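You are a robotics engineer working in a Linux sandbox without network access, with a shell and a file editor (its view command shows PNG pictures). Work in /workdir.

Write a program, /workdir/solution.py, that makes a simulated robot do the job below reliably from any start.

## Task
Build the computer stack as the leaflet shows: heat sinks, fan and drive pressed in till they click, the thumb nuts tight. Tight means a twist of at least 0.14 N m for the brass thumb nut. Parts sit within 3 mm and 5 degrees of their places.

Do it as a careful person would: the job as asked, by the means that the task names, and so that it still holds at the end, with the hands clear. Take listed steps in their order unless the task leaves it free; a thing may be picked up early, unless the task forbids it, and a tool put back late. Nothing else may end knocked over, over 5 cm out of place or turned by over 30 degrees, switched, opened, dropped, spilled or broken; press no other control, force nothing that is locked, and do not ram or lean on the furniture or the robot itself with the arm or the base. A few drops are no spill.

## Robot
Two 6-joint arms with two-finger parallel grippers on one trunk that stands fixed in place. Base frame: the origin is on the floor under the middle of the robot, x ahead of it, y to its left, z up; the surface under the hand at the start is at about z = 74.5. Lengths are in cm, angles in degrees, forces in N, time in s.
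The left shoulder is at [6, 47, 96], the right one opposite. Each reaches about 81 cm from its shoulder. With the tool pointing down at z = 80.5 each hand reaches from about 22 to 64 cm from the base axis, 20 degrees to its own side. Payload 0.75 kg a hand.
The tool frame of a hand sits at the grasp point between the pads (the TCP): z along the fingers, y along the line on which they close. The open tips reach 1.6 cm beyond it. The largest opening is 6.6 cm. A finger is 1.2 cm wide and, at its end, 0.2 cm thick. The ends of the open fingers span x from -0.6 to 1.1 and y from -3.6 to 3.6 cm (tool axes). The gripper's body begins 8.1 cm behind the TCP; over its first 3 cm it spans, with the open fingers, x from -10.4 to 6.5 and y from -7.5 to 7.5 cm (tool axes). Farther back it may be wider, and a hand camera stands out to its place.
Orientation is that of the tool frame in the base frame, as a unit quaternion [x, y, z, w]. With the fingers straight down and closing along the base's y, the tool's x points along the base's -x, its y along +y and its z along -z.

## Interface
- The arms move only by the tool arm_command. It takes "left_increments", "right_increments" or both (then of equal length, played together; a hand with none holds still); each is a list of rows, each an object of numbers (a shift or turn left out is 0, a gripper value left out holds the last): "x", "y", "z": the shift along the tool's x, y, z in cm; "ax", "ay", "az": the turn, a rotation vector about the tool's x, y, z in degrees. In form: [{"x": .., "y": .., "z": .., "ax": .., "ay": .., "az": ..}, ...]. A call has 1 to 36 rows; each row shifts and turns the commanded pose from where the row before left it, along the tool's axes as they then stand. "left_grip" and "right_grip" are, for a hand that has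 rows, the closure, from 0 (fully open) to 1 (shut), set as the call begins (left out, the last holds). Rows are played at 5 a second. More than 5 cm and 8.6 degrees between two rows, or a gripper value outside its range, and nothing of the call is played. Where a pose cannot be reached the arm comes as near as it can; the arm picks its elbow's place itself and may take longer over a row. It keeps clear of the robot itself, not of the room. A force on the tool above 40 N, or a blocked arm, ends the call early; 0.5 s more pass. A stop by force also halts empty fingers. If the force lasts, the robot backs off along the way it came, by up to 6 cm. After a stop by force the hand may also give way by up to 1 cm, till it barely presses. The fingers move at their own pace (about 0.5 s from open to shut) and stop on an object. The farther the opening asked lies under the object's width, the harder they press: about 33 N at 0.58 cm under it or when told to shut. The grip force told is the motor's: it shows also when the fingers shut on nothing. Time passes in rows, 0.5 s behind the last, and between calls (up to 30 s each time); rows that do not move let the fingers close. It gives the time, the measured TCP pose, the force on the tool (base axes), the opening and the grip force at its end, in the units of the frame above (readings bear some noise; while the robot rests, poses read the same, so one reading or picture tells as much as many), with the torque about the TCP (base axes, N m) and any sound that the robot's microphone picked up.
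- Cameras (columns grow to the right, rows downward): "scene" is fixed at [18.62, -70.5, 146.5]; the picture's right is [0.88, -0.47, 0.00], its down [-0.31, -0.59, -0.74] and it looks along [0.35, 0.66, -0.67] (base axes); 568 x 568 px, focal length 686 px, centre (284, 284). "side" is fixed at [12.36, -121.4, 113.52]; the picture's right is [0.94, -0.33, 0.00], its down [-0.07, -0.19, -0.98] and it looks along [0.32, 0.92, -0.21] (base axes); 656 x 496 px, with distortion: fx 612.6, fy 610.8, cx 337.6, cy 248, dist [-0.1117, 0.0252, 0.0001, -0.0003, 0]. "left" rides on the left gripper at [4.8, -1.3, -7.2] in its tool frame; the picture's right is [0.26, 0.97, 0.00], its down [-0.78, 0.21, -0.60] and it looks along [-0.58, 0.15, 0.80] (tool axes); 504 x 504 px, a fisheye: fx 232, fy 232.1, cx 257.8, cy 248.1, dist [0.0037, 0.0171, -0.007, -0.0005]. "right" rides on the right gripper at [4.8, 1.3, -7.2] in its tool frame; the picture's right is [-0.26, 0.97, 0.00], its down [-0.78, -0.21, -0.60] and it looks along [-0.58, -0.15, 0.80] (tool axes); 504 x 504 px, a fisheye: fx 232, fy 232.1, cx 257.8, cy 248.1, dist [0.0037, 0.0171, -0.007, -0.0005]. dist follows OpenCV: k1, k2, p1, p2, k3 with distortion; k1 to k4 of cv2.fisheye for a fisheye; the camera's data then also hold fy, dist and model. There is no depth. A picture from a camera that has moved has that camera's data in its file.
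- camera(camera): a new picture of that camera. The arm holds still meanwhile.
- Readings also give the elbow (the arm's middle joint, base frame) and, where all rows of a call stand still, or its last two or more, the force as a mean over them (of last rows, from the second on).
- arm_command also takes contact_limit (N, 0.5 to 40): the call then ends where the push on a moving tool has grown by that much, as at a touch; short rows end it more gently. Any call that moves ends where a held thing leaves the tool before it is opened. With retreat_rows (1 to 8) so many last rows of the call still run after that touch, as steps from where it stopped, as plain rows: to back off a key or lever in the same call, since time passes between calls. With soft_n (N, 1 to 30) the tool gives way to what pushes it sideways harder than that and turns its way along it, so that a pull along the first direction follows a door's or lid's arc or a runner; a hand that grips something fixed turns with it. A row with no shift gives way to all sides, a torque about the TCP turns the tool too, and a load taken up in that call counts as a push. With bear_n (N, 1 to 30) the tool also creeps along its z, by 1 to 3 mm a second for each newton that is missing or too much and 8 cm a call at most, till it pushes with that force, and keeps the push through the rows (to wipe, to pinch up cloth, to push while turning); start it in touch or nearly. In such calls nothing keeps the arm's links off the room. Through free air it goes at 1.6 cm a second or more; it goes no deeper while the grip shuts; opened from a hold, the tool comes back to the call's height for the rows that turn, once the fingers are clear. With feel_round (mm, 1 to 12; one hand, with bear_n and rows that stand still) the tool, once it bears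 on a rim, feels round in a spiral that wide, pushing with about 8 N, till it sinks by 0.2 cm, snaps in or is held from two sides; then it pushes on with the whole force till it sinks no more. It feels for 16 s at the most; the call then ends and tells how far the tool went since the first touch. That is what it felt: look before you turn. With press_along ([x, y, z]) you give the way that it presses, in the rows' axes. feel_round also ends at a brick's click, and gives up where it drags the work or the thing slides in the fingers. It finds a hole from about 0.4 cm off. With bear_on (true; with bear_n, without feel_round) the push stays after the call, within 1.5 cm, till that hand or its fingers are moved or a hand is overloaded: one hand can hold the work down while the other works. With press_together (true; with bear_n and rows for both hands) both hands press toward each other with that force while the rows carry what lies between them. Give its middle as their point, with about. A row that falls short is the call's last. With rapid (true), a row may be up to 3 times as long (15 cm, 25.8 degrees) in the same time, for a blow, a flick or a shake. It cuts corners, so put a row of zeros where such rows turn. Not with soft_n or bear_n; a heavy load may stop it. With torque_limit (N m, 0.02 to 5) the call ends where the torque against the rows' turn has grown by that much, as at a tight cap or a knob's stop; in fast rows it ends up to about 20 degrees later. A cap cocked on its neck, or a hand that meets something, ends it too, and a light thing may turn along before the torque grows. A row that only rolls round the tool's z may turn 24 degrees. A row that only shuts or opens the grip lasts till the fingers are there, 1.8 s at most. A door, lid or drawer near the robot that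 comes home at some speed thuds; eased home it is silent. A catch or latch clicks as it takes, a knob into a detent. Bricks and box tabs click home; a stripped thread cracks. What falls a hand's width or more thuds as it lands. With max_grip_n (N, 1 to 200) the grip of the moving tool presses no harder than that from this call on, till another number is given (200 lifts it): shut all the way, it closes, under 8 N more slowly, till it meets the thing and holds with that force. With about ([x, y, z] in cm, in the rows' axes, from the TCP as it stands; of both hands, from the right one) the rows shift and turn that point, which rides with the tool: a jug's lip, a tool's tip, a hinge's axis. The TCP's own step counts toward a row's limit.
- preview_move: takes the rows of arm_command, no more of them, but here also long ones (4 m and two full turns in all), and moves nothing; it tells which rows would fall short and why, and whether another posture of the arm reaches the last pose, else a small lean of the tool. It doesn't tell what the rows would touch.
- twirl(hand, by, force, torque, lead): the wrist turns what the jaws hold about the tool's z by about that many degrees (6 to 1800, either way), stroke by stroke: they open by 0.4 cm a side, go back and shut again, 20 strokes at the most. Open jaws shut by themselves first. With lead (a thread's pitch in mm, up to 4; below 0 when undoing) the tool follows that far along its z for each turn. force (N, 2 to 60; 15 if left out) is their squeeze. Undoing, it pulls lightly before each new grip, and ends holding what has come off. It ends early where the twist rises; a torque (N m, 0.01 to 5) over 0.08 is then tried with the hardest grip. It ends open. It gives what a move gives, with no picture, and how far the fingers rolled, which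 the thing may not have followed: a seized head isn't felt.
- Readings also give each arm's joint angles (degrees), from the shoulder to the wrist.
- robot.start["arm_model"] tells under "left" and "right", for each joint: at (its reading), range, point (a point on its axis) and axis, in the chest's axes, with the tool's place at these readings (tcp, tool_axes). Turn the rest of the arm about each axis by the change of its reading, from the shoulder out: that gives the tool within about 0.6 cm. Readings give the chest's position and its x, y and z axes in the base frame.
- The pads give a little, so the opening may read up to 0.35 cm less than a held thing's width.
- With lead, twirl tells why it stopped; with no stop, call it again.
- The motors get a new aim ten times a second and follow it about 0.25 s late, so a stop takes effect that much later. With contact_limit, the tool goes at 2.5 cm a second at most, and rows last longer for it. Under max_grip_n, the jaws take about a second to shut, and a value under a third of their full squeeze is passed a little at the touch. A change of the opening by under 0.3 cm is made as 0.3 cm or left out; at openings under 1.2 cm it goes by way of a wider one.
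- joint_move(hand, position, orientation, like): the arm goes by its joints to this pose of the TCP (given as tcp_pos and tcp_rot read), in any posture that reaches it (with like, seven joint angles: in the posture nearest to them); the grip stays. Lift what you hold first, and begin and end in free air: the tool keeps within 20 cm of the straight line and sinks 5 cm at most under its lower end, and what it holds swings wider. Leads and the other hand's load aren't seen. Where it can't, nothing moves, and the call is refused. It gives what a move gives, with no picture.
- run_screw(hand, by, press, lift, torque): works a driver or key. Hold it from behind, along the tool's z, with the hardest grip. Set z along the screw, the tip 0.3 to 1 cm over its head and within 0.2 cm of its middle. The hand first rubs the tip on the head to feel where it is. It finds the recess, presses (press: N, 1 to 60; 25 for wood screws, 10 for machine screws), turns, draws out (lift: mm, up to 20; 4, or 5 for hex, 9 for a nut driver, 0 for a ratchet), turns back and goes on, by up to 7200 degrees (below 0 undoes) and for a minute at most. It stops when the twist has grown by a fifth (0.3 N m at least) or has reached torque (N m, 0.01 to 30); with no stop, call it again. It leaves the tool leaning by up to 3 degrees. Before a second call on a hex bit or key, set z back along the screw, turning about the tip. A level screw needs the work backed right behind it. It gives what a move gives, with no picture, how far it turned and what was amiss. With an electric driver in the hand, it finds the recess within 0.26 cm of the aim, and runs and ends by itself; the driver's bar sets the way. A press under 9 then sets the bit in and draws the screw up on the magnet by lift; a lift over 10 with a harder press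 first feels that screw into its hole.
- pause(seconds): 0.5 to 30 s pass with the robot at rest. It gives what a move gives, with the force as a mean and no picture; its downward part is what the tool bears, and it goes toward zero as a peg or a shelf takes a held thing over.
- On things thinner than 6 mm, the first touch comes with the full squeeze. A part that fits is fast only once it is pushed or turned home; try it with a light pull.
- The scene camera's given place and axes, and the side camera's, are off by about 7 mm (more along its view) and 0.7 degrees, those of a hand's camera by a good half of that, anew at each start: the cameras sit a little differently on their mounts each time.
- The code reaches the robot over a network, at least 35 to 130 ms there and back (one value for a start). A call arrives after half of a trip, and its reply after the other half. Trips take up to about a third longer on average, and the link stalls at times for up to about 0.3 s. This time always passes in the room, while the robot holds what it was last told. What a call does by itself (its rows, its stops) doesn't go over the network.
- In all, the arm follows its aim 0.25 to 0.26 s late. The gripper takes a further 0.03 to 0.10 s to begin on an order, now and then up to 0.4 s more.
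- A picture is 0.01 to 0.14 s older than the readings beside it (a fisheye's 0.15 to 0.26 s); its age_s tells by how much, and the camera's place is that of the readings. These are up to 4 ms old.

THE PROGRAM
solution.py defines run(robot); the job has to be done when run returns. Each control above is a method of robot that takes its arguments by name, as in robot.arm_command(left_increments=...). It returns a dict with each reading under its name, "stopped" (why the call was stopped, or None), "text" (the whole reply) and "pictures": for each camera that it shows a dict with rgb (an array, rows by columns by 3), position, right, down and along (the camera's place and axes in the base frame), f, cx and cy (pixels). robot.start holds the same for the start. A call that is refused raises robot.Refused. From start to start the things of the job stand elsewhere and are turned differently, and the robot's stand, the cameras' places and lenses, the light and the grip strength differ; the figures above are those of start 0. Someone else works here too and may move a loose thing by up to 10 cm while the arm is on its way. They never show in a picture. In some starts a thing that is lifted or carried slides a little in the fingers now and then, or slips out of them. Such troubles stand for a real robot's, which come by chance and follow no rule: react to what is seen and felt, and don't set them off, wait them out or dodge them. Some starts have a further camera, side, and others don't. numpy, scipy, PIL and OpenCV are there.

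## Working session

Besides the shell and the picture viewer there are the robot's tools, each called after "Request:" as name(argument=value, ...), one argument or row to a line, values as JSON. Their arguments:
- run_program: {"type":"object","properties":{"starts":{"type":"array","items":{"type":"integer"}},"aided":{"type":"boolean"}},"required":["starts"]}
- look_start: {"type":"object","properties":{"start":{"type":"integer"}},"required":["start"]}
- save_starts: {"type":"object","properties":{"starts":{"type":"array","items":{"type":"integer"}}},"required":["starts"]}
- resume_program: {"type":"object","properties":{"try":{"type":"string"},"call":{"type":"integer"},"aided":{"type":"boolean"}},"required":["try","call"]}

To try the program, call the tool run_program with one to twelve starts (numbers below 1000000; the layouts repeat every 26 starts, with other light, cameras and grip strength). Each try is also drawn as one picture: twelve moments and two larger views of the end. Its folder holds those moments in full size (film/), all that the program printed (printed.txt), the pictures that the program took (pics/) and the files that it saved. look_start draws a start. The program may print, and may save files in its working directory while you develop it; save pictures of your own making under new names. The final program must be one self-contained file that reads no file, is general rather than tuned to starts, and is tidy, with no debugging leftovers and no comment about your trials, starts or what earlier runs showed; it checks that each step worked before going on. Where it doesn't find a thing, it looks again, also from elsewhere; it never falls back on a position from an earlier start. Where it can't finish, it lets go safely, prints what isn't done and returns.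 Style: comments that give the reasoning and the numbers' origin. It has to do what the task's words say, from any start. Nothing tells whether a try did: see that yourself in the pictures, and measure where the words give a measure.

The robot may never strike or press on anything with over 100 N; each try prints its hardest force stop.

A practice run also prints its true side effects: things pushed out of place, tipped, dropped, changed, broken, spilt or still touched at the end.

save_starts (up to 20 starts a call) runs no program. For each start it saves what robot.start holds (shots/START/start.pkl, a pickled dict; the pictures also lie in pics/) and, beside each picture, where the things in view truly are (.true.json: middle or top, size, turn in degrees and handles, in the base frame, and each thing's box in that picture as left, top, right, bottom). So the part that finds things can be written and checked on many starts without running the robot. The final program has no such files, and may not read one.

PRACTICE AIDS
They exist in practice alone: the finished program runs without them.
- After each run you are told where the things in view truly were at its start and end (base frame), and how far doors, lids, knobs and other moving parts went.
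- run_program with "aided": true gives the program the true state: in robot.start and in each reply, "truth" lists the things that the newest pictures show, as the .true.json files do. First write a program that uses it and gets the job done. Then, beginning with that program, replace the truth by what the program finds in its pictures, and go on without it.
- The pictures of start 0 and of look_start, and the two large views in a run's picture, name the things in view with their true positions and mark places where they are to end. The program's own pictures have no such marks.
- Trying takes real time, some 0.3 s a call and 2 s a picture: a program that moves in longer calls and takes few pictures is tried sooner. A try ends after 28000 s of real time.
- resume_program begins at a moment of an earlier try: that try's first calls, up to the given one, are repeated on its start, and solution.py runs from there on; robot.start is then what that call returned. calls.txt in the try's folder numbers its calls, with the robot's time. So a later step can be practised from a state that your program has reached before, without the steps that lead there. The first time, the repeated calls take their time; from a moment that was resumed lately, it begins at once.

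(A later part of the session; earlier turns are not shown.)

```bash
cd /workdir && cat src/j_job.py
```

```text
# ---------------------------------------------------------------------------
# The job
# ---------------------------------------------------------------------------

CLEAR = TABLE + OVER_POSTS + TIP + 0.7   # a height of the TCP with the fingers over the stack
ROLL_RANGE = 160                         # degrees either way, 15 short of the last joint's stops
TIGHT = 0.2                              # N m; the task asks for 0.14


class Job(Hands):
    """Builds the stack step by step."""

    def __init__(self, robot):
        super().__init__(robot)
        self.snaps_before = 0

    def prepare(self):
        """Brings the frame within upright reach, where it shuts no far part off."""
        scene = self.scene
        for _ in range(20):
            frame = self.find(FRAME)
            grasps = {thing: best_grasp(scene, thing) for thing in scene.all_of(*SMALL_PARTS)}
            lanes = NOWHERE.copy()
            for thing, grasp in grasps.items():
                freed = not grasp and best_grasp(scene, thing, but=[frame])
                if freed:
                    lanes |= lane(freed)
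            pull, gaps = None, distances(lanes)
            if out_of_reach(frame.pose, self.builder) > 0.5 or in_lanes(frame.pose, gaps + 0.7):
                pull = plan_pull(scene, frame, gaps) or plan_pull(scene, frame, distances(NOWHERE))
            stack = finished_stack(pull.end if pull else frame.pose)
            first = (pull.parts if pull else []) + [
                thing for thing, grasp in grasps.items()
                if grasp and not best_grasp(scene, thing, but=[frame], also=[stack])]
            NOTE("prepare", pull and (pull.way, pull.cost), [part.kind.name for part in first], lanes.any(), out_of_reach(frame.pose, self.builder))  #DEV
            if first:
                self.relay(first[0], lanes | (distances(pull.swept if pull else NOWHERE) < 1))
            elif pull:
                self.pull(frame, pull)
            else:
                return

    def pull(self, frame, pull):
        """Pulls the frame by a post, 9 cm at the most, and looks where it has got to."""
        arm, scene, grasp = self.builder, self.scene, pull.grasp
        self.take_turn(arm)
        hold = inverse(frame.pose) @ grasp.tool
        self.travel(arm, at_height(grasp.tool, CLEAR), grasp.opening)
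        self.confirm_frame(self.look(arm), frame)
        tool = frame.pose @ hold
        self.go(arm, at_height(tool, TABLE + POST_TOP + TIP + 0.5), step=1.0, learn=0.6)
        self.go(arm, tool, step=1.5, learn=0)
        arm.grip(0)
        before = arm.tool
        if arm.opening > 0.15:
            arm.move(shift(*pull.way * min(1, 9 / length(pull.way))) @ tool, step=0.7, learn=0)
        gone = arm.tool[:3, 3] - before[:3, 3]
        self.release(arm, grasp.opening, CLEAR - tool[2, 3])
        frame.pose = pulled(frame.pose, apply(hold, (PAD_X, 0, TIP))[:2], gone * (1, 1, 0))
        scene.map.loosen(frame, spread([0.8, 0.8, 0], [0, 0, 7]))
        expected = frame.pose  #DEV
        self.confirm_frame(self.look_at(frame.middle), frame)
        NOTE("pulled", gone, to_twist(inverse(expected) @ frame.pose))  #DEV

    def confirm_frame(self, view, frame):
        if not self.scene.confirm(view, frame):
            self.hints[FRAME] = frame.middle
            raise Trouble("the frame isn't where it was")

    def touched(self, frame):
        """The frame stands loose, so each touch may have shifted it a little."""
        self.scene.map.loosen(frame, spread([0.12, 0.12, 0], [0, 0, 0.8]))

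    def fetch(self, kind, place):
        """Gets a part into the building hand, by way of the table where need be."""
        for _ in range(4):
            arm = self.pick(self.find(kind), place=place)
            if arm is self.builder and arm.load.sits_well:
                return
            self.set_down(arm)
        raise Trouble(f"the {kind.name} couldn't be taken upright")

    def sight(self, frame, seat):
        """Looks at the frame and the held part, and returns the tool's pose with that seated."""
        arm, view = self.builder, self.look(self.builder)
        self.scene.update(view, reach=24)
        if frame.misses or frame not in self.scene.map.things:
            self.hints[FRAME] = frame.middle
            raise Trouble("the frame isn't where it was")
        if not (arm.load.inspect(view) and arm.load.sits_well):
            raise Trouble(f"the {arm.load.kind.name} has slid in the fingers")
        return frame.pose @ seat @ inverse(arm.load.pose)

    def insert(self, frame, place, entry):
        """Lowers the held part into its place, and returns the tool's pose there."""
        arm, kind = self.builder, self.builder.load.kind
        option = best_seat(arm, arm.load, frame, place, Obstacles(self.scene))
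        if option is None:
            raise Trouble(f"the {kind.name} can't be brought to its place as it is held")
        NOTE("seat", kind.name, option.cost)  #DEV
        above, depth = shift(z=OVER_POSTS - place[2]), entry - place[2]
        lookout = above @ option.tool
        if kind in BOARDS:
            # A board hides what is under it, so the frame is looked at from beside it.
            lookout = min((shift(*side * lookout[:3, 1] * (1, 1, 0)) @ lookout
                           for side in (-11, 11)), key=lambda where: length(arm.wrist(where)))
        self.travel(arm, lookout)
        tool = self.sight(frame, option.seat)
        if kind is NUT:
            # It goes on with the wrist wound back, so that the first stroke is a long one.
            spin = pose(about_z(ROLL_RANGE - arm.posture(tool)[5] / DEG))
            option.seat = option.seat @ spin
            tool = frame.pose @ option.seat @ inverse(arm.load.pose)
        if kind in BOARDS or entry < POST_TOP:
            self.go(arm, above @ tool, step=2.5)
        for attempt in range(7):
            if attempt or kind not in SPACERS:
                self.go(arm, shift(z=depth + 1.0) @ tool, step=1.5, learn=0.3 * (not attempt))
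                tool = self.sight(frame, option.seat)
            # After two misses the aim circles round, in case the pictures mislead.
            aim = shift(*about_z(137 * attempt) @ (0.03 * attempt * (attempt > 1), 0, 0)) @ tool
            self.settle(arm, shift(z=depth + 0.25) @ aim, 0.07)
            if self.lower(aim, depth):
                return aim
            self.touched(frame)
        self.go(arm, shift(z=depth + 1.0) @ tool, step=1.5, learn=0)
        raise Trouble(f"the {kind.name} doesn't go into its place")

    def lower(self, tool, depth):
        """Goes down in stages, as long as the part follows. Returns whether it is down."""
        arm = self.builder
        # The tool ends up to 0.15 cm from its aim; a part that sits on a post's tip or on a
        # rim holds it at least 0.35 cm higher. A nut stops at the start of the thread.
        stages = [(depth - 0.9, 0.28), (depth - 1.6, 0.5), (0.05, 0.5)] if depth > 2 else [
            (0, 0.5 if arm.load.kind in (NUT, PANEL) else 0.3)]
        for height, allowed in stages:
            self.go(arm, shift(z=height) @ tool, step=0.35 if height > depth - 1 else 0.9,
                    push=5 * (not height), learn=0)
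            NOTE("gap", arm.load.kind.name, arm.tool[2, 3] - tool[2, 3] - height, allowed)  #DEV
            if arm.tool[2, 3] - tool[2, 3] > height + allowed:
                return False
        return True

    def put_in(self, index):
        """Fetches a step's part and leaves it in its place. A nut is given its first turn."""
        arm, (kind, place, entry) = self.builder, STEPS[index]
        frame = self.find(FRAME)
        self.fetch(kind, place)
        if frame not in self.scene.map.things:
            raise Trouble("the frame isn't where it was")
        self.snaps_before = self.link.snaps
        self.insert(frame, place, entry)
        self.touched(frame)
        self.scene.set_built(index + 1)
        if kind is NUT:
            arm.load = None
            self.stroke()
        self.release(arm, arm.opening + 1.0, CLEAR - arm.tool[2, 3])
        arm.grip(FULL_OPENING)

    def check_seat(self, index):
        """Looks whether a step's part sits in its place."""
        kind, place, _ = STEPS[index]
        frame = self.find(FRAME)
        for yaw in (None, 0, 120, -120):
            view = self.look(self.builder) if yaw is None else self.look_at(frame.middle, yaw)
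            if self.scene.confirm(view, frame):
                in_camera, others = inverse(view.camera) @ frame.pose, frame_model()
                for other, at, _ in STEPS[:index]:
                    others.include(other.model, *at, weight=0)
                fit = Fit(view.picture, kind.model, in_camera @ shift(*place), spread(0.15, 1.5),
                          [(others, in_camera)]).search()
                NOTE("check", kind.name, fit)  #DEV
                if fit.support > 0.35:
                    return
        NOTE("trouble", "unseen", kind.name)  #DEV

    def press_home(self, index):
        """Presses on a part's top with the shut fingers, ever harder, until it snaps."""
        arm, (kind, place, _), frame = self.builder, STEPS[index], self.find(FRAME)
        option = best_option(presses(arm, frame, np.add(place, kind.size[2] * UP)),
                             Obstacles(self.scene), 200)
        self.take_turn(arm)
        self.travel(arm, at_height(option.tool, CLEAR), 0)
        self.go(arm, shift(z=0.6) @ option.tool, step=1.5, learn=0.6)
        self.go(arm, shift(z=-0.2) @ option.tool, step=0.3, learn=0)
        # A snap takes up to 30 N. The reading holds 3 N of friction, and 40 N stop the arm.
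        for push in range(6, 70, 5):
            done = arm.move(shift(z=-0.4) @ option.tool, step=0.3, push=push, learn=0)
            NOTE("gap", "press", arm.tool[:3, 3] - option.tool[:3, 3], push, arm.reading("force"))  #DEV
            if self.link.snaps > self.snaps_before or arm.reading("force")[2] > 34 or not done:
                break
        self.go(arm, at_height(option.tool, CLEAR), step=1.5, learn=0)
        self.touched(frame)
        if self.link.snaps == self.snaps_before:
            raise Trouble(f"the {kind.name} didn't click")

    def centre_on(self, nut, offset):
        """Winds the wrist back and brings the open fingers round a nut on its post.

        The nut comes to lie offset cm from the wrist's axis. Returns where it is.
        """
        arm = self.builder
        arm.move(arm.tool, learn=0)
        arm.roll(arm.reading("joint angles")[-1] - ROLL_RANGE, 23, opening=2.9)
        view = self.look(arm)
        fit = Fit(view.picture, NUT.model, inverse(view.camera) @ shift(*nut),
                  spread([0.2, 0.2, 0.1], 0.5)).search()
        NOTE("check", "nut", fit)  #DEV
        if fit.support > 0.33:
            nut = (view.camera @ fit.pose)[:3, 3]
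        # The fingers' ends stay midway between the panel and the nut's top.
        rotation = tool_rotation(heading(arm.tool[:3, 0]) + 180)
        tool = pose(rotation, nut + (0.55 + TIP) * UP - offset * rotation[:, 0])
        for _ in range(4):
            if length((arm.tool - tool)[:3, 3] * (1, 1, 0.7)) < 0.11:
                break
            arm.move(tool, step=0.7, learn=0.3)
        NOTE("centred", nut, apply(inverse(arm.tool), nut))  #DEV
        return nut

    def stroke(self):
        """Turns the nut as far as the wrist goes. Returns whether it ran freely all the way."""
        arm = self.builder
        done = arm.roll(arm.reading("joint angles")[-1] + ROLL_RANGE, 20, opening=0, feed=0.1,
                        torque_limit=0.1)
        NOTE("gap", "roll", arm.tool[:3, 3], arm.reading("joint angles")[-1], arm.reading("wrist_torque")[2], arm.opening)  #DEV
        return done

    def screw_down(self, index):
        """Runs a nut down, stroke by stroke, and tightens it."""
        arm, frame = self.builder, self.find(FRAME)
        nut = apply(frame.pose, STEPS[index][1]) + 0.25 * UP
        self.take_turn(arm)
        wound = arm.posture(pose(DOWN, nut + (0.55 + TIP) * UP))
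        wound[5] = ROLL_RANGE * DEG
        tool = arm.forward(wound)[0]
        self.travel(arm, at_height(tool, CLEAR), 2.9)
        self.go(arm, shift(z=1.0) @ tool, step=1.0, learn=0.6)
        for _ in range(12):
            nut = self.centre_on(nut, 0.06)
            if not self.stroke():
                nut = self.centre_on(nut, 0.3)
                if self.tighten():
                    break
            nut = nut - 0.045 * UP
        else:
            self.release(arm, 2.9, CLEAR - arm.tool[2, 3])
            raise Trouble("the thumb nut doesn't get tight")
        self.release(arm, 2.9, CLEAR - arm.tool[2, 3])
        self.scene.map.loosen(frame, NUDGE)
        arm.synchronise()
        arm.grip(FULL_OPENING)

    def tighten(self):
        """Turns slowly, with the nut in the pads' middle. Returns whether it resisted."""
        arm = self.builder
        done = arm.roll(45, 2.5, opening=0, torque_limit=TIGHT)
        NOTE("gap", "tighten", done, arm.tool[:3, 3], arm.reading("joint angles")[-1], arm.reading("wrist_torque")[2], arm.opening)  #DEV
        return not done and arm.opening > 1.5

    def do_step(self, index):
        kind = STEPS[index][0]
        if self.scene.built == index:
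            if not index or out_of_reach(self.find(FRAME).pose, self.builder) > 1.5:
                self.prepare()
            self.put_in(index)
        self.check_seat(index)
        if kind in SNAPPING and self.link.snaps == self.snaps_before:
            self.press_home(index)
        if kind is NUT:
            self.screw_down(index)
            self.check_seat(index)

    def empty_hands(self):
        for arm in self.arms:
            if arm.load:
                self.set_down(arm)

    def attempt(self, name, action, *arguments):
        """Tries an action with empty hands, six times at the most. Returns whether it worked."""
        for _ in range(6):
            try:
                self.empty_hands()
                action(*arguments)
                return True
            except Trouble as trouble:
                print(f"{name}: {trouble}")
                NOTE("trouble", str(trouble))  #DEV
        return False

    def build(self, done=0):
        ready = self.attempt("waking", self.wake) and self.attempt("looking round", self.survey)
        self.carry_on(ready, done)  #DEV
    def carry_on(self, ready, done):  #DEV
        while ready and done < len(STEPS):
            NOTE("step", self, done)  #DEV
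            ready = self.attempt(STEPS[done][0].name, self.do_step, done)
            done += ready
        NOTE("step", self, done)  #DEV
        NOTE("audit", self, done)  #DEV
        for arm in self.arms:
            self.attempt("parking", self.park, arm)
        if done < len(STEPS):
            print("not done:", ", ".join(kind.name for kind, _, _ in STEPS[done:]))


def run(robot):
    Job(robot).build()
```

```bash
cd /workdir && cat src/d_arm.py src/i_hands.py
```

```text
# ---------------------------------------------------------------------------
# The arms
# ---------------------------------------------------------------------------

TABLE = 74.5
DOWN = np.diag([-1.0, 1.0, -1.0])
REAL_JOINTS = [0, 1, 3, 4, 5, 6]   # the readings list a third joint that is fixed
HAND_LENGTH = 20.0                 # from the wrist's centre to the TCP
ARM_LENGTH = 59.3                  # to the wrist's centre, with the elbow still bent by 24 degrees

# Measured on the arm: how far each joint trails its command while it moves, how far
# gravity bends it per cm of lever, and how stiff it is (N cm per radian).
TRAIL = np.array([0.12, 0.78, 0.45, 0.15, 0.23, 0.2]) * DEG
SAG = np.array([0, 0.022, 0.014, 0, 0, 0]) * DEG
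STIFFNESS = np.array([117, 630, 540, 30, 100, 30]) / DEG


def tool_rotation(yaw, lean=0.0, side=0.0):
    """Fingers down and turned by yaw. lean swings their tips away from the camera's side."""
    return about_z(yaw) @ turn((0, -lean * DEG, 0)) @ turn((side * DEG, 0, 0)) @ DOWN


def at_height(where, z):
    return shift(z=z - where[2, 3]) @ where


class Trouble(Exception):
    """A step didn't work out, and may be tried again."""


class Link:
    """The connection to the robot. It keeps the newest readings and counts the snaps heard."""

    def __init__(self, robot):
        self.robot, self.start, self.readings = robot, robot.start, robot.start
        self.snaps = 0

    def call(self, name, **arguments):
        try:
            self.readings = getattr(self.robot, name)(**arguments)
        except self.robot.Refused as refusal:
            raise Trouble(f"the robot refused: {refusal}") from refusal
        self.snaps += any(sound in self.readings.get("heard", "") for sound in ("snap", "click"))
        NOTE("call", name, self.readings)  #DEV
        return self.readings

    def shot(self, camera):
        return self.robot.camera(camera=camera)["pictures"][camera]


class Arm:
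    """One arm, steered in true poses.

    The true joint angles differ from their readings by constant offsets, which
    the map estimates from the pictures, along with the camera's mount.
    """

    def __init__(self, link, hand):
        self.link, self.hand = link, hand
        model, chest = link.start["arm_model"][hand], link.start["chest position"]
        self.home = np.array(model["at"])[REAL_JOINTS] * DEG
        self.limits = np.array(model["range"])[REAL_JOINTS] * DEG
        self.points = np.array(model["point"])[REAL_JOINTS] + chest
        self.axes = unit(np.array(model["axis"])[REAL_JOINTS])
        self.home_tool = squared_up(pose(np.array(model["tool_axes"]).T,
                                         np.add(model["tcp"], chest)))
        self.shoulder = self.points[1]
        self.offsets = np.zeros(6)
        self.mount = inverse(self.read_pose()) @ Picture(link.start["pictures"][hand]).told
        self.command = self.read_pose()
        self.bias = np.zeros(6)
        self.load = None   # the thing in the fingers, with its pose in the tool's axes
        self.tint = None   # the table's colour as this arm's camera shows it

    def reading(self, name):
        return self.link.readings[f"{self.hand}_{name}"]

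    def read_pose(self):
        return pose(Rotation.from_quat(self.reading("tcp_rot")).as_matrix(),
                    self.reading("tcp_pos"))

    def forward(self, joints):
        """The tool's pose at these joint angles, and its 6 x 6 Jacobian."""
        moved, axes, points = np.eye(4), [], []
        for axis, point, angle in zip(self.axes, self.points, joints - self.home):
            axes.append(moved[:3, :3] @ axis)
            points.append(moved[:3, :3] @ point + moved[:3, 3])
            rotation = turn(axis * angle)
            moved = moved @ pose(rotation, point - rotation @ point)
        tool = moved @ self.home_tool
        return tool, np.c_[np.cross(axes, tool[:3, 3] - points), axes].T

    def solve(self, target, joints):
        """The joint angles nearest to the given ones that reach the target."""
        scale = np.repeat([1.0, HAND_LENGTH], 3)
        for _ in range(40):
            tool, jacobian = self.forward(joints)
            miss = scale * np.r_[target[:3, 3] - tool[:3, 3],
                                 turn_vector(target[:3, :3] @ tool[:3, :3].T)]
            if length(miss) < 1e-3:
                break
            jacobian = jacobian * scale[:, None]
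            step = np.linalg.solve(jacobian.T @ jacobian + 0.05 * np.eye(6), jacobian.T @ miss)
            joints = joints + step * min(1, 0.35 / np.abs(step).max())
            joints[2] = max(joints[2], 8 * DEG)
        return joints

    def posture(self, target):
        """The joint angles for a target, with the elbow up and the roll within its range."""
        toward = heading(target[:3, 3] - self.shoulder)
        joints = np.array([toward * self.axes[0, 2], 45, 55, 0, 70, 0]) * DEG
        tool, jacobian = self.forward(joints)
        aligned = swing(target[:3, 2], tool[:3, 2]) @ target[:3, :3]
        joints[5] = turn_vector(aligned @ tool[:3, :3].T) @ jacobian[3:, 5]
        joints = self.solve(target, joints)
        joints[5] = wrap(joints[5], 2 * np.pi)
        return joints

    def wrist(self, target):
        """The wrist's centre, from the shoulder, with the tool at the target."""
        return target[:3, 3] - HAND_LENGTH * target[:3, 2] - self.shoulder

    def reaches(self, target):
        return 24 < length(self.wrist(target)) < ARM_LENGTH

    def within_reach(self, target):
        """The target, drawn toward the shoulder at its own height if it is too far."""
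        wrist = self.wrist(target)
        room = np.sqrt((ARM_LENGTH + 0.4) ** 2 - wrist[2] ** 2)
        return shift(*wrist[:2] * min(0, room / length(wrist[:2]) - 1)) @ target

    def strain(self, target):
        """A cost for the posture. A straight wrist would make the forearm spin."""
        joints = self.posture(target)
        margins = np.minimum(joints - self.limits[:, 0], self.limits[:, 1] - joints) / DEG
        # The shoulder needs nearly all of its range for the farthest parts.
        if margins[1] < 0.5 or margins[5] < 10 or joints[4] < 12 * DEG or abs(joints[3]) > 95 * DEG:
            return np.inf
        return (abs(joints[3]) + 0.3 * abs(joints[5] - self.joints[5])) / 2 + (
            max(4 - margins[1], 0) + max(25 - joints[4] / DEG, 0) / 4)

    @property
    def joints(self):
        """The true joint angles. The pose's reading refines theirs, which are rounded."""
        joints = np.array(self.reading("joint angles"))[REAL_JOINTS] * DEG
        tool, jacobian = self.forward(joints)
        miss, slopes = self.read_pose()[:3, 3] - tool[:3, 3], jacobian[:3]
        fine = slopes.T @ np.linalg.solve(slopes @ slopes.T + 100 * np.eye(3), miss)
        return joints + fine + self.offsets

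    @property
    def tool(self):
        return self.forward(self.joints)[0]

    @property
    def opening(self):
        return self.reading("grip_width")

    def _aim(self, joints, direction, push):
        """The pose to command so that joints moving in this direction arrive and push."""
        jacobian = self.forward(joints)[1]
        lead = TRAIL * direction + SAG * jacobian[2] + self.bias
        return self.forward(joints - self.offsets + lead + push @ jacobian[:3] / STIFFNESS)[0]

    def _rows(self, aims):
        """Rows within the robot's limits (5 cm, 8.6 degrees) that pass through the aims."""
        rows = []
        for aim in aims:
            way = aim[:3, 3] - self.command[:3, 3]
            spin = turn_vector(self.command[:3, :3].T @ aim[:3, :3])
            count = int(max(length(way) / 4.9, length(spin) / (8.4 * DEG))) + 1
            for k in range(count):
                step = (self.command[:3, :3] @ turn(spin * k / count)).T @ way
                values = np.r_[step, spin / DEG] / count
                rows.append(dict(zip(("x", "y", "z", "ax", "ay", "az"), map(float, values))))
            self.command = aim
        return rows

    def _play(self, rows, opening=None, **settings):
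        if opening is not None:
            settings[f"{self.hand}_grip"] = float(np.clip(1 - opening / FULL_OPENING, 0, 1))
        for first in range(0, len(rows), 36):
            part = {f"{self.hand}_increments": rows[first:first + 36]}
            if self.link.call("arm_command", **part, **settings)["stopped"]:
                self.guess_command()
                return False
        return True

    def path(self, joints, target, step):
        """Joint angles along a straight line, at most step cm apart and ever closer at its end."""
        place, last = self.forward(joints)[0][:3, 3], self.posture(target)
        spin = np.abs(last - joints)[[0, 3, 5]].sum()
        count = int(1.5 * max(length(target[:3, 3] - place) / step, spin / (8 * DEG))) + 1
        for share in 1 - (1 - np.arange(1, count + 1) / count) ** 1.5:
            between = joints + share * (last - joints)
            passing = pose(self.forward(between)[0][:3, :3],
                           place + share * (target[:3, 3] - place))
            yield share, self.solve(self.within_reach(passing), between)

    def move(self, *targets, step=4.0, opening=None, push=0.0, learn=0.3):
        """Goes straight from target to target, and at the last pushes down with push N.

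        Returns whether the robot played it all. What the joints miss at the end
        goes into the bias with the share learn, which must be 0 in touch.
        """
        joints, aims = self.joints, []
        for target in targets:
            first = joints
            path = list(self.path(first, self.within_reach(target), step))
            for (share, following), (before, _) in zip(path, [(0, None)] + path):
                direction = np.tanh((following - joints) / (share - before) / (0.2 * DEG))
                joints = following
                force = push * share * (target is targets[-1])
                aims.append(self._aim(joints, direction, -UP * force))
        done = self._play(self._rows(aims) + [{"x": 0.0}], opening)
        NOTE("joints", self.hand, joints, self.joints, direction, self.forward(joints)[1][2], self.bias, push, learn, done)  #DEV
        if done:
            self.bias += learn * np.clip(joints - self.joints, -DEG, DEG)
        NOTE("move", self.hand, self.tool[:3, 3] - targets[-1][:3, 3], push, self.reading("force"), self.opening)  #DEV
        return done

    def grip(self, opening):
        self._play([{"x": 0.0}], opening)

    def roll(self, degrees, step, opening=None, feed=0.0, **settings):
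        """Turns about the tool's axis, by the last joint alone. Returns whether it got there."""
        count = int(abs(degrees) / step) + 1
        self.command = self.command @ pose(about_z(degrees), feed * UP)
        rows = [{"az": float(degrees / count), "z": feed / count}] * count
        # The fingers get 0.6 s to open or shut first.
        return self._play([{"x": 0.0}] * 3 * (opening is not None) + rows, opening, **settings)

    def guess_command(self):
        """Takes the commanded pose for the one that would hold the arm where it is."""
        self.command = self._aim(self.joints, 0, np.zeros(3))

    def synchronise(self):
        """Makes the commanded pose known again. To be used in free air."""
        self.guess_command()
        self.link.call("joint_move", hand=self.hand,
                       position=[float(value) for value in self.command[:3, 3]],
                       orientation=[float(value) for value in
                                    Rotation.from_matrix(self.command[:3, :3]).as_quat()])
# ---------------------------------------------------------------------------
# Looking, taking and setting down
# ---------------------------------------------------------------------------

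# Places of the TCP from which the cameras see all of the work place past the fingers:
# x, y and the lean. At 21.5 cm over the table a picture covers 28 x 55 cm.
LOOKOUTS = {
    "left": [(35, 10, 0), (35, 37, 0), (45, 34, 0), (55, 36, 10), (55, 12, 16), (44, 10, 0)],
    "right": [(35, -8, 0), (35, -26, 0), (45, -22, 0), (55, -25, 14), (53, -8, 18)]}
LOOKOUT_HEIGHT = 96.0
PARKING = {"left": (24, 44, 100), "right": (24, -38, 100)}


class Hands:
    """The two arms, working one at a time in the scene."""

    def __init__(self, robot):
        self.link = Link(robot)
        self.arms = [Arm(self.link, hand) for hand in ("left", "right")]
        self.builder, self.active = self.arms[0], None
        self.scene = Scene(self.arms)
        self.rounds = 0
        self.hints = {}   # for a kind, the place round which a missing one should be sought

    def wake(self):
        """Finds where each camera sits by its own fingers, against the bare table."""
        for arm in self.arms:
            arm.synchronise()
            self.park(arm)
        for arm in self.arms[::-1]:
            self.take_turn(arm)
            for x, y, lean in LOOKOUTS[arm.hand]:
                self.travel(arm, pose(tool_rotation(0, lean), (x, y, LOOKOUT_HEIGHT)))
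                fit = Fit(Picture(self.link.shot(arm.hand)), finger_model(arm.opening),
                          inverse(arm.mount), spread(0.45, 0.3)).search()
                NOTE("track", "fingers", fit, True)  #DEV
                if fit.support > 0.6:
                    arm.mount = inverse(fit.pose)
                    break

    def park(self, arm):
        self.travel(arm, pose(DOWN, PARKING[arm.hand]))

    def take_turn(self, arm):
        if self.active not in (arm, None):
            self.park(self.active)
        self.active = arm

    def look(self, arm):
        return View(arm, self.link.shot(arm.hand))

    def look_at(self, place, yaw=0, height=13):
        """A view of a place from above, with the hand turned by yaw from its usual way."""
        arm = self.builder
        if length((place - arm.shoulder)[:2]) > UPRIGHT_REACH + 6:
            arm = min(self.arms, key=lambda arm: length(place - arm.shoulder))
        yaw += heading(place - arm.shoulder)
        self.take_turn(arm)
        self.travel(arm, pose(tool_rotation(yaw), (*place[:2], TABLE + height)
                              + about_z(yaw) @ (2, 0, 0)), FULL_OPENING)
        return self.look(arm)

    def survey(self):
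        """Looks over the whole work place, each time from slightly different places."""
        aside = about_z(137 * self.rounds) @ (3.0 * (self.rounds > 0), 0, 0)
        self.rounds += 1
        views = []
        for arm in sorted(self.arms, key=lambda arm: arm is not self.active):
            self.take_turn(arm)
            for x, y, lean in LOOKOUTS[arm.hand]:
                place = np.minimum((x, y, LOOKOUT_HEIGHT) + aside, (55, 99, 99))
                self.travel(arm, pose(tool_rotation(0, lean), place), FULL_OPENING)
                views.append(self.look(arm))
        self.scene.take_in(views)

    def follow_hints(self):
        """Searches round the places where things have gone missing. The hands must be empty."""
        while self.hints:
            kind, place = self.hints.popitem()
            for yaw in (0, 110, -110):
                if self.scene.lacks(kind):
                    self.scene.update(self.look_at(place, yaw, height=17), search=True)

    def find(self, kind):
        """A loose thing of this kind, the one that is taken most easily."""
        def effort(thing):
            grasp = best_grasp(self.scene, thing) if kind.count > 1 else None
            return 10 * (thing.misses + thing.setbacks) + (grasp.cost if grasp else 100)

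        self.follow_hints()
        for _ in range(3):
            things = [thing for thing in self.scene.all_of(kind) if thing.misses < 2]
            if things:
                return min(things, key=effort)
            self.survey()
        raise Trouble(f"no {kind.name} can be seen")

    def travel(self, arm, target, opening=None):
        """Goes up as far as needed, across and down. A load is carried low."""
        start = arm.tool
        if self.scene.floor is None:
            height = LOOKOUT_HEIGHT - 1
        else:
            obstacles = Obstacles(self.scene)
            points = np.vstack([hand_points(arm.opening), hand_points(opening or arm.opening),
                                load_points(arm.load)])
            # A spacer that someone has moved, or a frame gone missing, may stand anywhere.
            unseen = (FRAME if self.scene.lacks(FRAME) else LONG_SPACER).size[2] + 0.5
            tools = [start] + [arm.forward(joints)[0] for _, joints
                               in arm.path(arm.joints, arm.within_reach(target), 1.5)]
            height = max(max(obstacles.safe_height(tool, points),
                             TABLE + unseen - (points @ tool[2, :3]).min()) for tool in tools)
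        stops = [at_height(where, height) for where in (start, target)
                 if where[2, 3] < height - 0.2]
        if opening and opening > arm.opening + 0.3 and start[2, 3] < height - 0.2:
            self.go(arm, stops.pop(0))
        self.go(arm, *stops, target, opening=opening)

    def go(self, arm, *targets, **how):
        """A move that must neither be stopped nor lose the load."""
        done = arm.move(*targets, **how)
        if arm.load and arm.opening < arm.load.width - 0.5:
            kind, arm.load = arm.load.kind, None
            self.hints[kind] = arm.tool[:3, 3]
            self.recover(arm)
            raise Trouble(f"the {kind.name} slipped out of the fingers")
        if not done:
            self.recover(arm)
            raise Trouble("the arm was stopped")

    def recover(self, arm):
        """Rises straight up after a stop."""
        arm.move(shift(z=max(87 - arm.tool[2, 3], 1)) @ arm.tool, step=2.0, learn=0)
        arm.synchronise()

    def settle(self, arm, target, tolerance):
        """Comes down to a target in free air until the tool stands closely over it."""
        corners = np.vstack([(PAD_X, 0, TIP), load_points(arm.load)])
        for tries, above in enumerate((0.3, 0, 0, 0, 0)):
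            self.go(arm, shift(z=above) @ target, step=1.0, learn=0.6)
            misses = apply(arm.tool, corners) - apply(target, corners)
            if not above and np.linalg.norm(misses[:, :2], axis=1).max() < tolerance:
                break
        NOTE("settle", tries, np.linalg.norm(misses[:, :2], axis=1).max(), misses[0])  #DEV

    def plan_grasp(self, thing, keep_out, place=None, near=None):
        """The best grasp. Where there is none, a neighbour that is in the way is moved first."""
        scene = self.scene
        grasp = best_grasp(scene, thing, keep_out, near=near, place=place)
        if grasp:
            return grasp
        thing.setbacks += 1
        for other in sorted(scene.all_of(MAIN, *SMALL_PARTS),
                            key=lambda other: length(other.middle - thing.middle))[:5]:
            freed = other is not thing and best_grasp(scene, thing, but=[other], place=place)
            if freed and best_grasp(scene, other):
                self.relay(other, keep_out | lane(freed))
                raise Trouble(f"the {other.kind.name} was in the way")
        raise Trouble(f"the {thing.kind.name} can't be reached")

    def approach(self, thing, keep_out, place):
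        """Hovers over a thing and looks at it closely. Returns the grasp."""
        grasp = self.plan_grasp(thing, keep_out, place)
        for _ in range(3):
            arm, planned = grasp.arm, grasp.tool
            self.take_turn(arm)
            hover = Obstacles(self.scene).safe_height(planned, hand_points(FULL_OPENING))
            self.travel(arm, at_height(planned, max(hover, planned[2, 3] + 3)), FULL_OPENING)
            if not self.scene.confirm(self.look(arm), thing):
                self.hints[thing.kind] = thing.middle
                raise Trouble(f"the {thing.kind.name} isn't where it was")
            # The same grasp is kept if it is nearly as good, as it was just measured in it.
            grasp = self.plan_grasp(thing, keep_out, place, near=planned)
            if grasp.arm is arm and turn_between(planned, grasp.tool) < 20:
                return grasp
        raise Trouble(f"no grasp of the {thing.kind.name} holds good on a closer look")

    def pick(self, thing, keep_out=NOWHERE, place=None):
        """Takes a thing and lifts it clear. Returns the arm that holds it."""
        grasp, kind = self.approach(thing, keep_out, place), thing.kind
        arm, up = grasp.arm, thing.pose[:3, 2] if kind is MAIN else UP
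        NOTE("grasp", arm.hand, kind.name, thing.middle, grasp.cost, angle_between(grasp.tool[:3, 2], -UP))  #DEV
        if kind in (ADDON, PANEL):
            self.settle(arm, shift(z=0.4 + BOARD - GRIP_HEIGHT[kind]) @ grasp.tool, 0.1)
        else:
            top = 1.0 if thing.lying else kind.size[2] - GRIP_HEIGHT[kind]
            over = shift(*up * (top + 0.4)) @ grasp.tool
            self.go(arm, at_height(over, arm.tool[2, 3]), opening=grasp.opening, learn=0.6)
            self.go(arm, over, step=1.5, learn=0.6)
        # Friction may hold the arm 0.6 cm short. If it stays high, a finger stands on the thing.
        for lower in (0, 0.2, 0.4):
            self.go(arm, shift(z=-lower) @ grasp.tool, step=0.6, learn=0)
            down = arm.tool[2, 3] - grasp.tool[2, 3] < 0.2
            if down:
                break
        before = arm.tool  #DEV
        if down:
            arm.grip(0)
        NOTE("closed", arm.opening, grasp.width, to_twist(inverse(before) @ arm.tool), down)  #DEV
        if not (down and 0.5 * grasp.width < arm.opening < grasp.width + 0.5):
            arm.grip(grasp.opening)
            thing.setbacks += 1
            self.recover(arm)
            raise Trouble(f"the fingers missed the {kind.name}")
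        self.scene.map.remove(thing)
        arm.load = Load(thing, inverse(arm.tool) @ thing.pose, arm.opening)
        self.go(arm, shift(z=2.5) @ grasp.tool, step=1.2, learn=0)
        arm.load.inspect(self.look(arm))
        if kind is MAIN:
            # It may have been leaning on a part, and hiding it.
            self.hints |= {other: thing.middle for other in SMALL_PARTS if self.scene.lacks(other)}
        return arm

    def release(self, arm, opening, rise):
        """Takes the load off the arm's springs, opens the fingers and rises."""
        arm.move(arm.tool, learn=0)
        load, arm.load = arm.load, None
        where = arm.tool
        arm.grip(min(opening, FULL_OPENING))
        arm.move(shift(z=rise) @ where, step=1.5, learn=0)
        return load and where @ load.pose

    def set_down(self, arm, keep_out=NOWHERE):
        """Stands the held thing on free table where the building arm can take it."""
        scene, load, seen = self.scene, arm.load, None
        for _ in range(3):
            spot = best_resting_place(scene, arm, keep_out) or best_resting_place(scene, arm)
            if spot is None:
                raise Trouble(f"there is no room to set the {load.kind.name} down")
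            place = spot.tool @ load.pose
            if seen is not None and length((place - seen)[:3, 3]) < 3:
                break
            self.travel(arm, shift(z=3.6) @ spot.tool)
            view, seen = self.look(arm), place
            load.inspect(view)
            scene.update(view, search=True, reach=24)
        NOTE("rest", arm.hand, load.kind.name, place[:3, 3], spot.cost)  #DEV
        self.travel(arm, shift(z=3.6) @ spot.tool)
        self.go(arm, shift(z=0.6) @ spot.tool, step=1.5, learn=0.6)
        self.go(arm, shift(z=-0.05) @ spot.tool, step=0.3, learn=0)
        where = self.release(arm, spot.opening, 3.5)
        thing = Thing(load.kind, load.model, pose(about_z(heading(where[:3, 0])),
                                                  (*where[:2, 3], TABLE)), True)
        scene.map.add(thing, spread([0.4, 0.4, 0.02], [0.2, 0.2, 6]))

    def relay(self, thing, keep_out):
        self.set_down(self.pick(thing, keep_out), keep_out)
```

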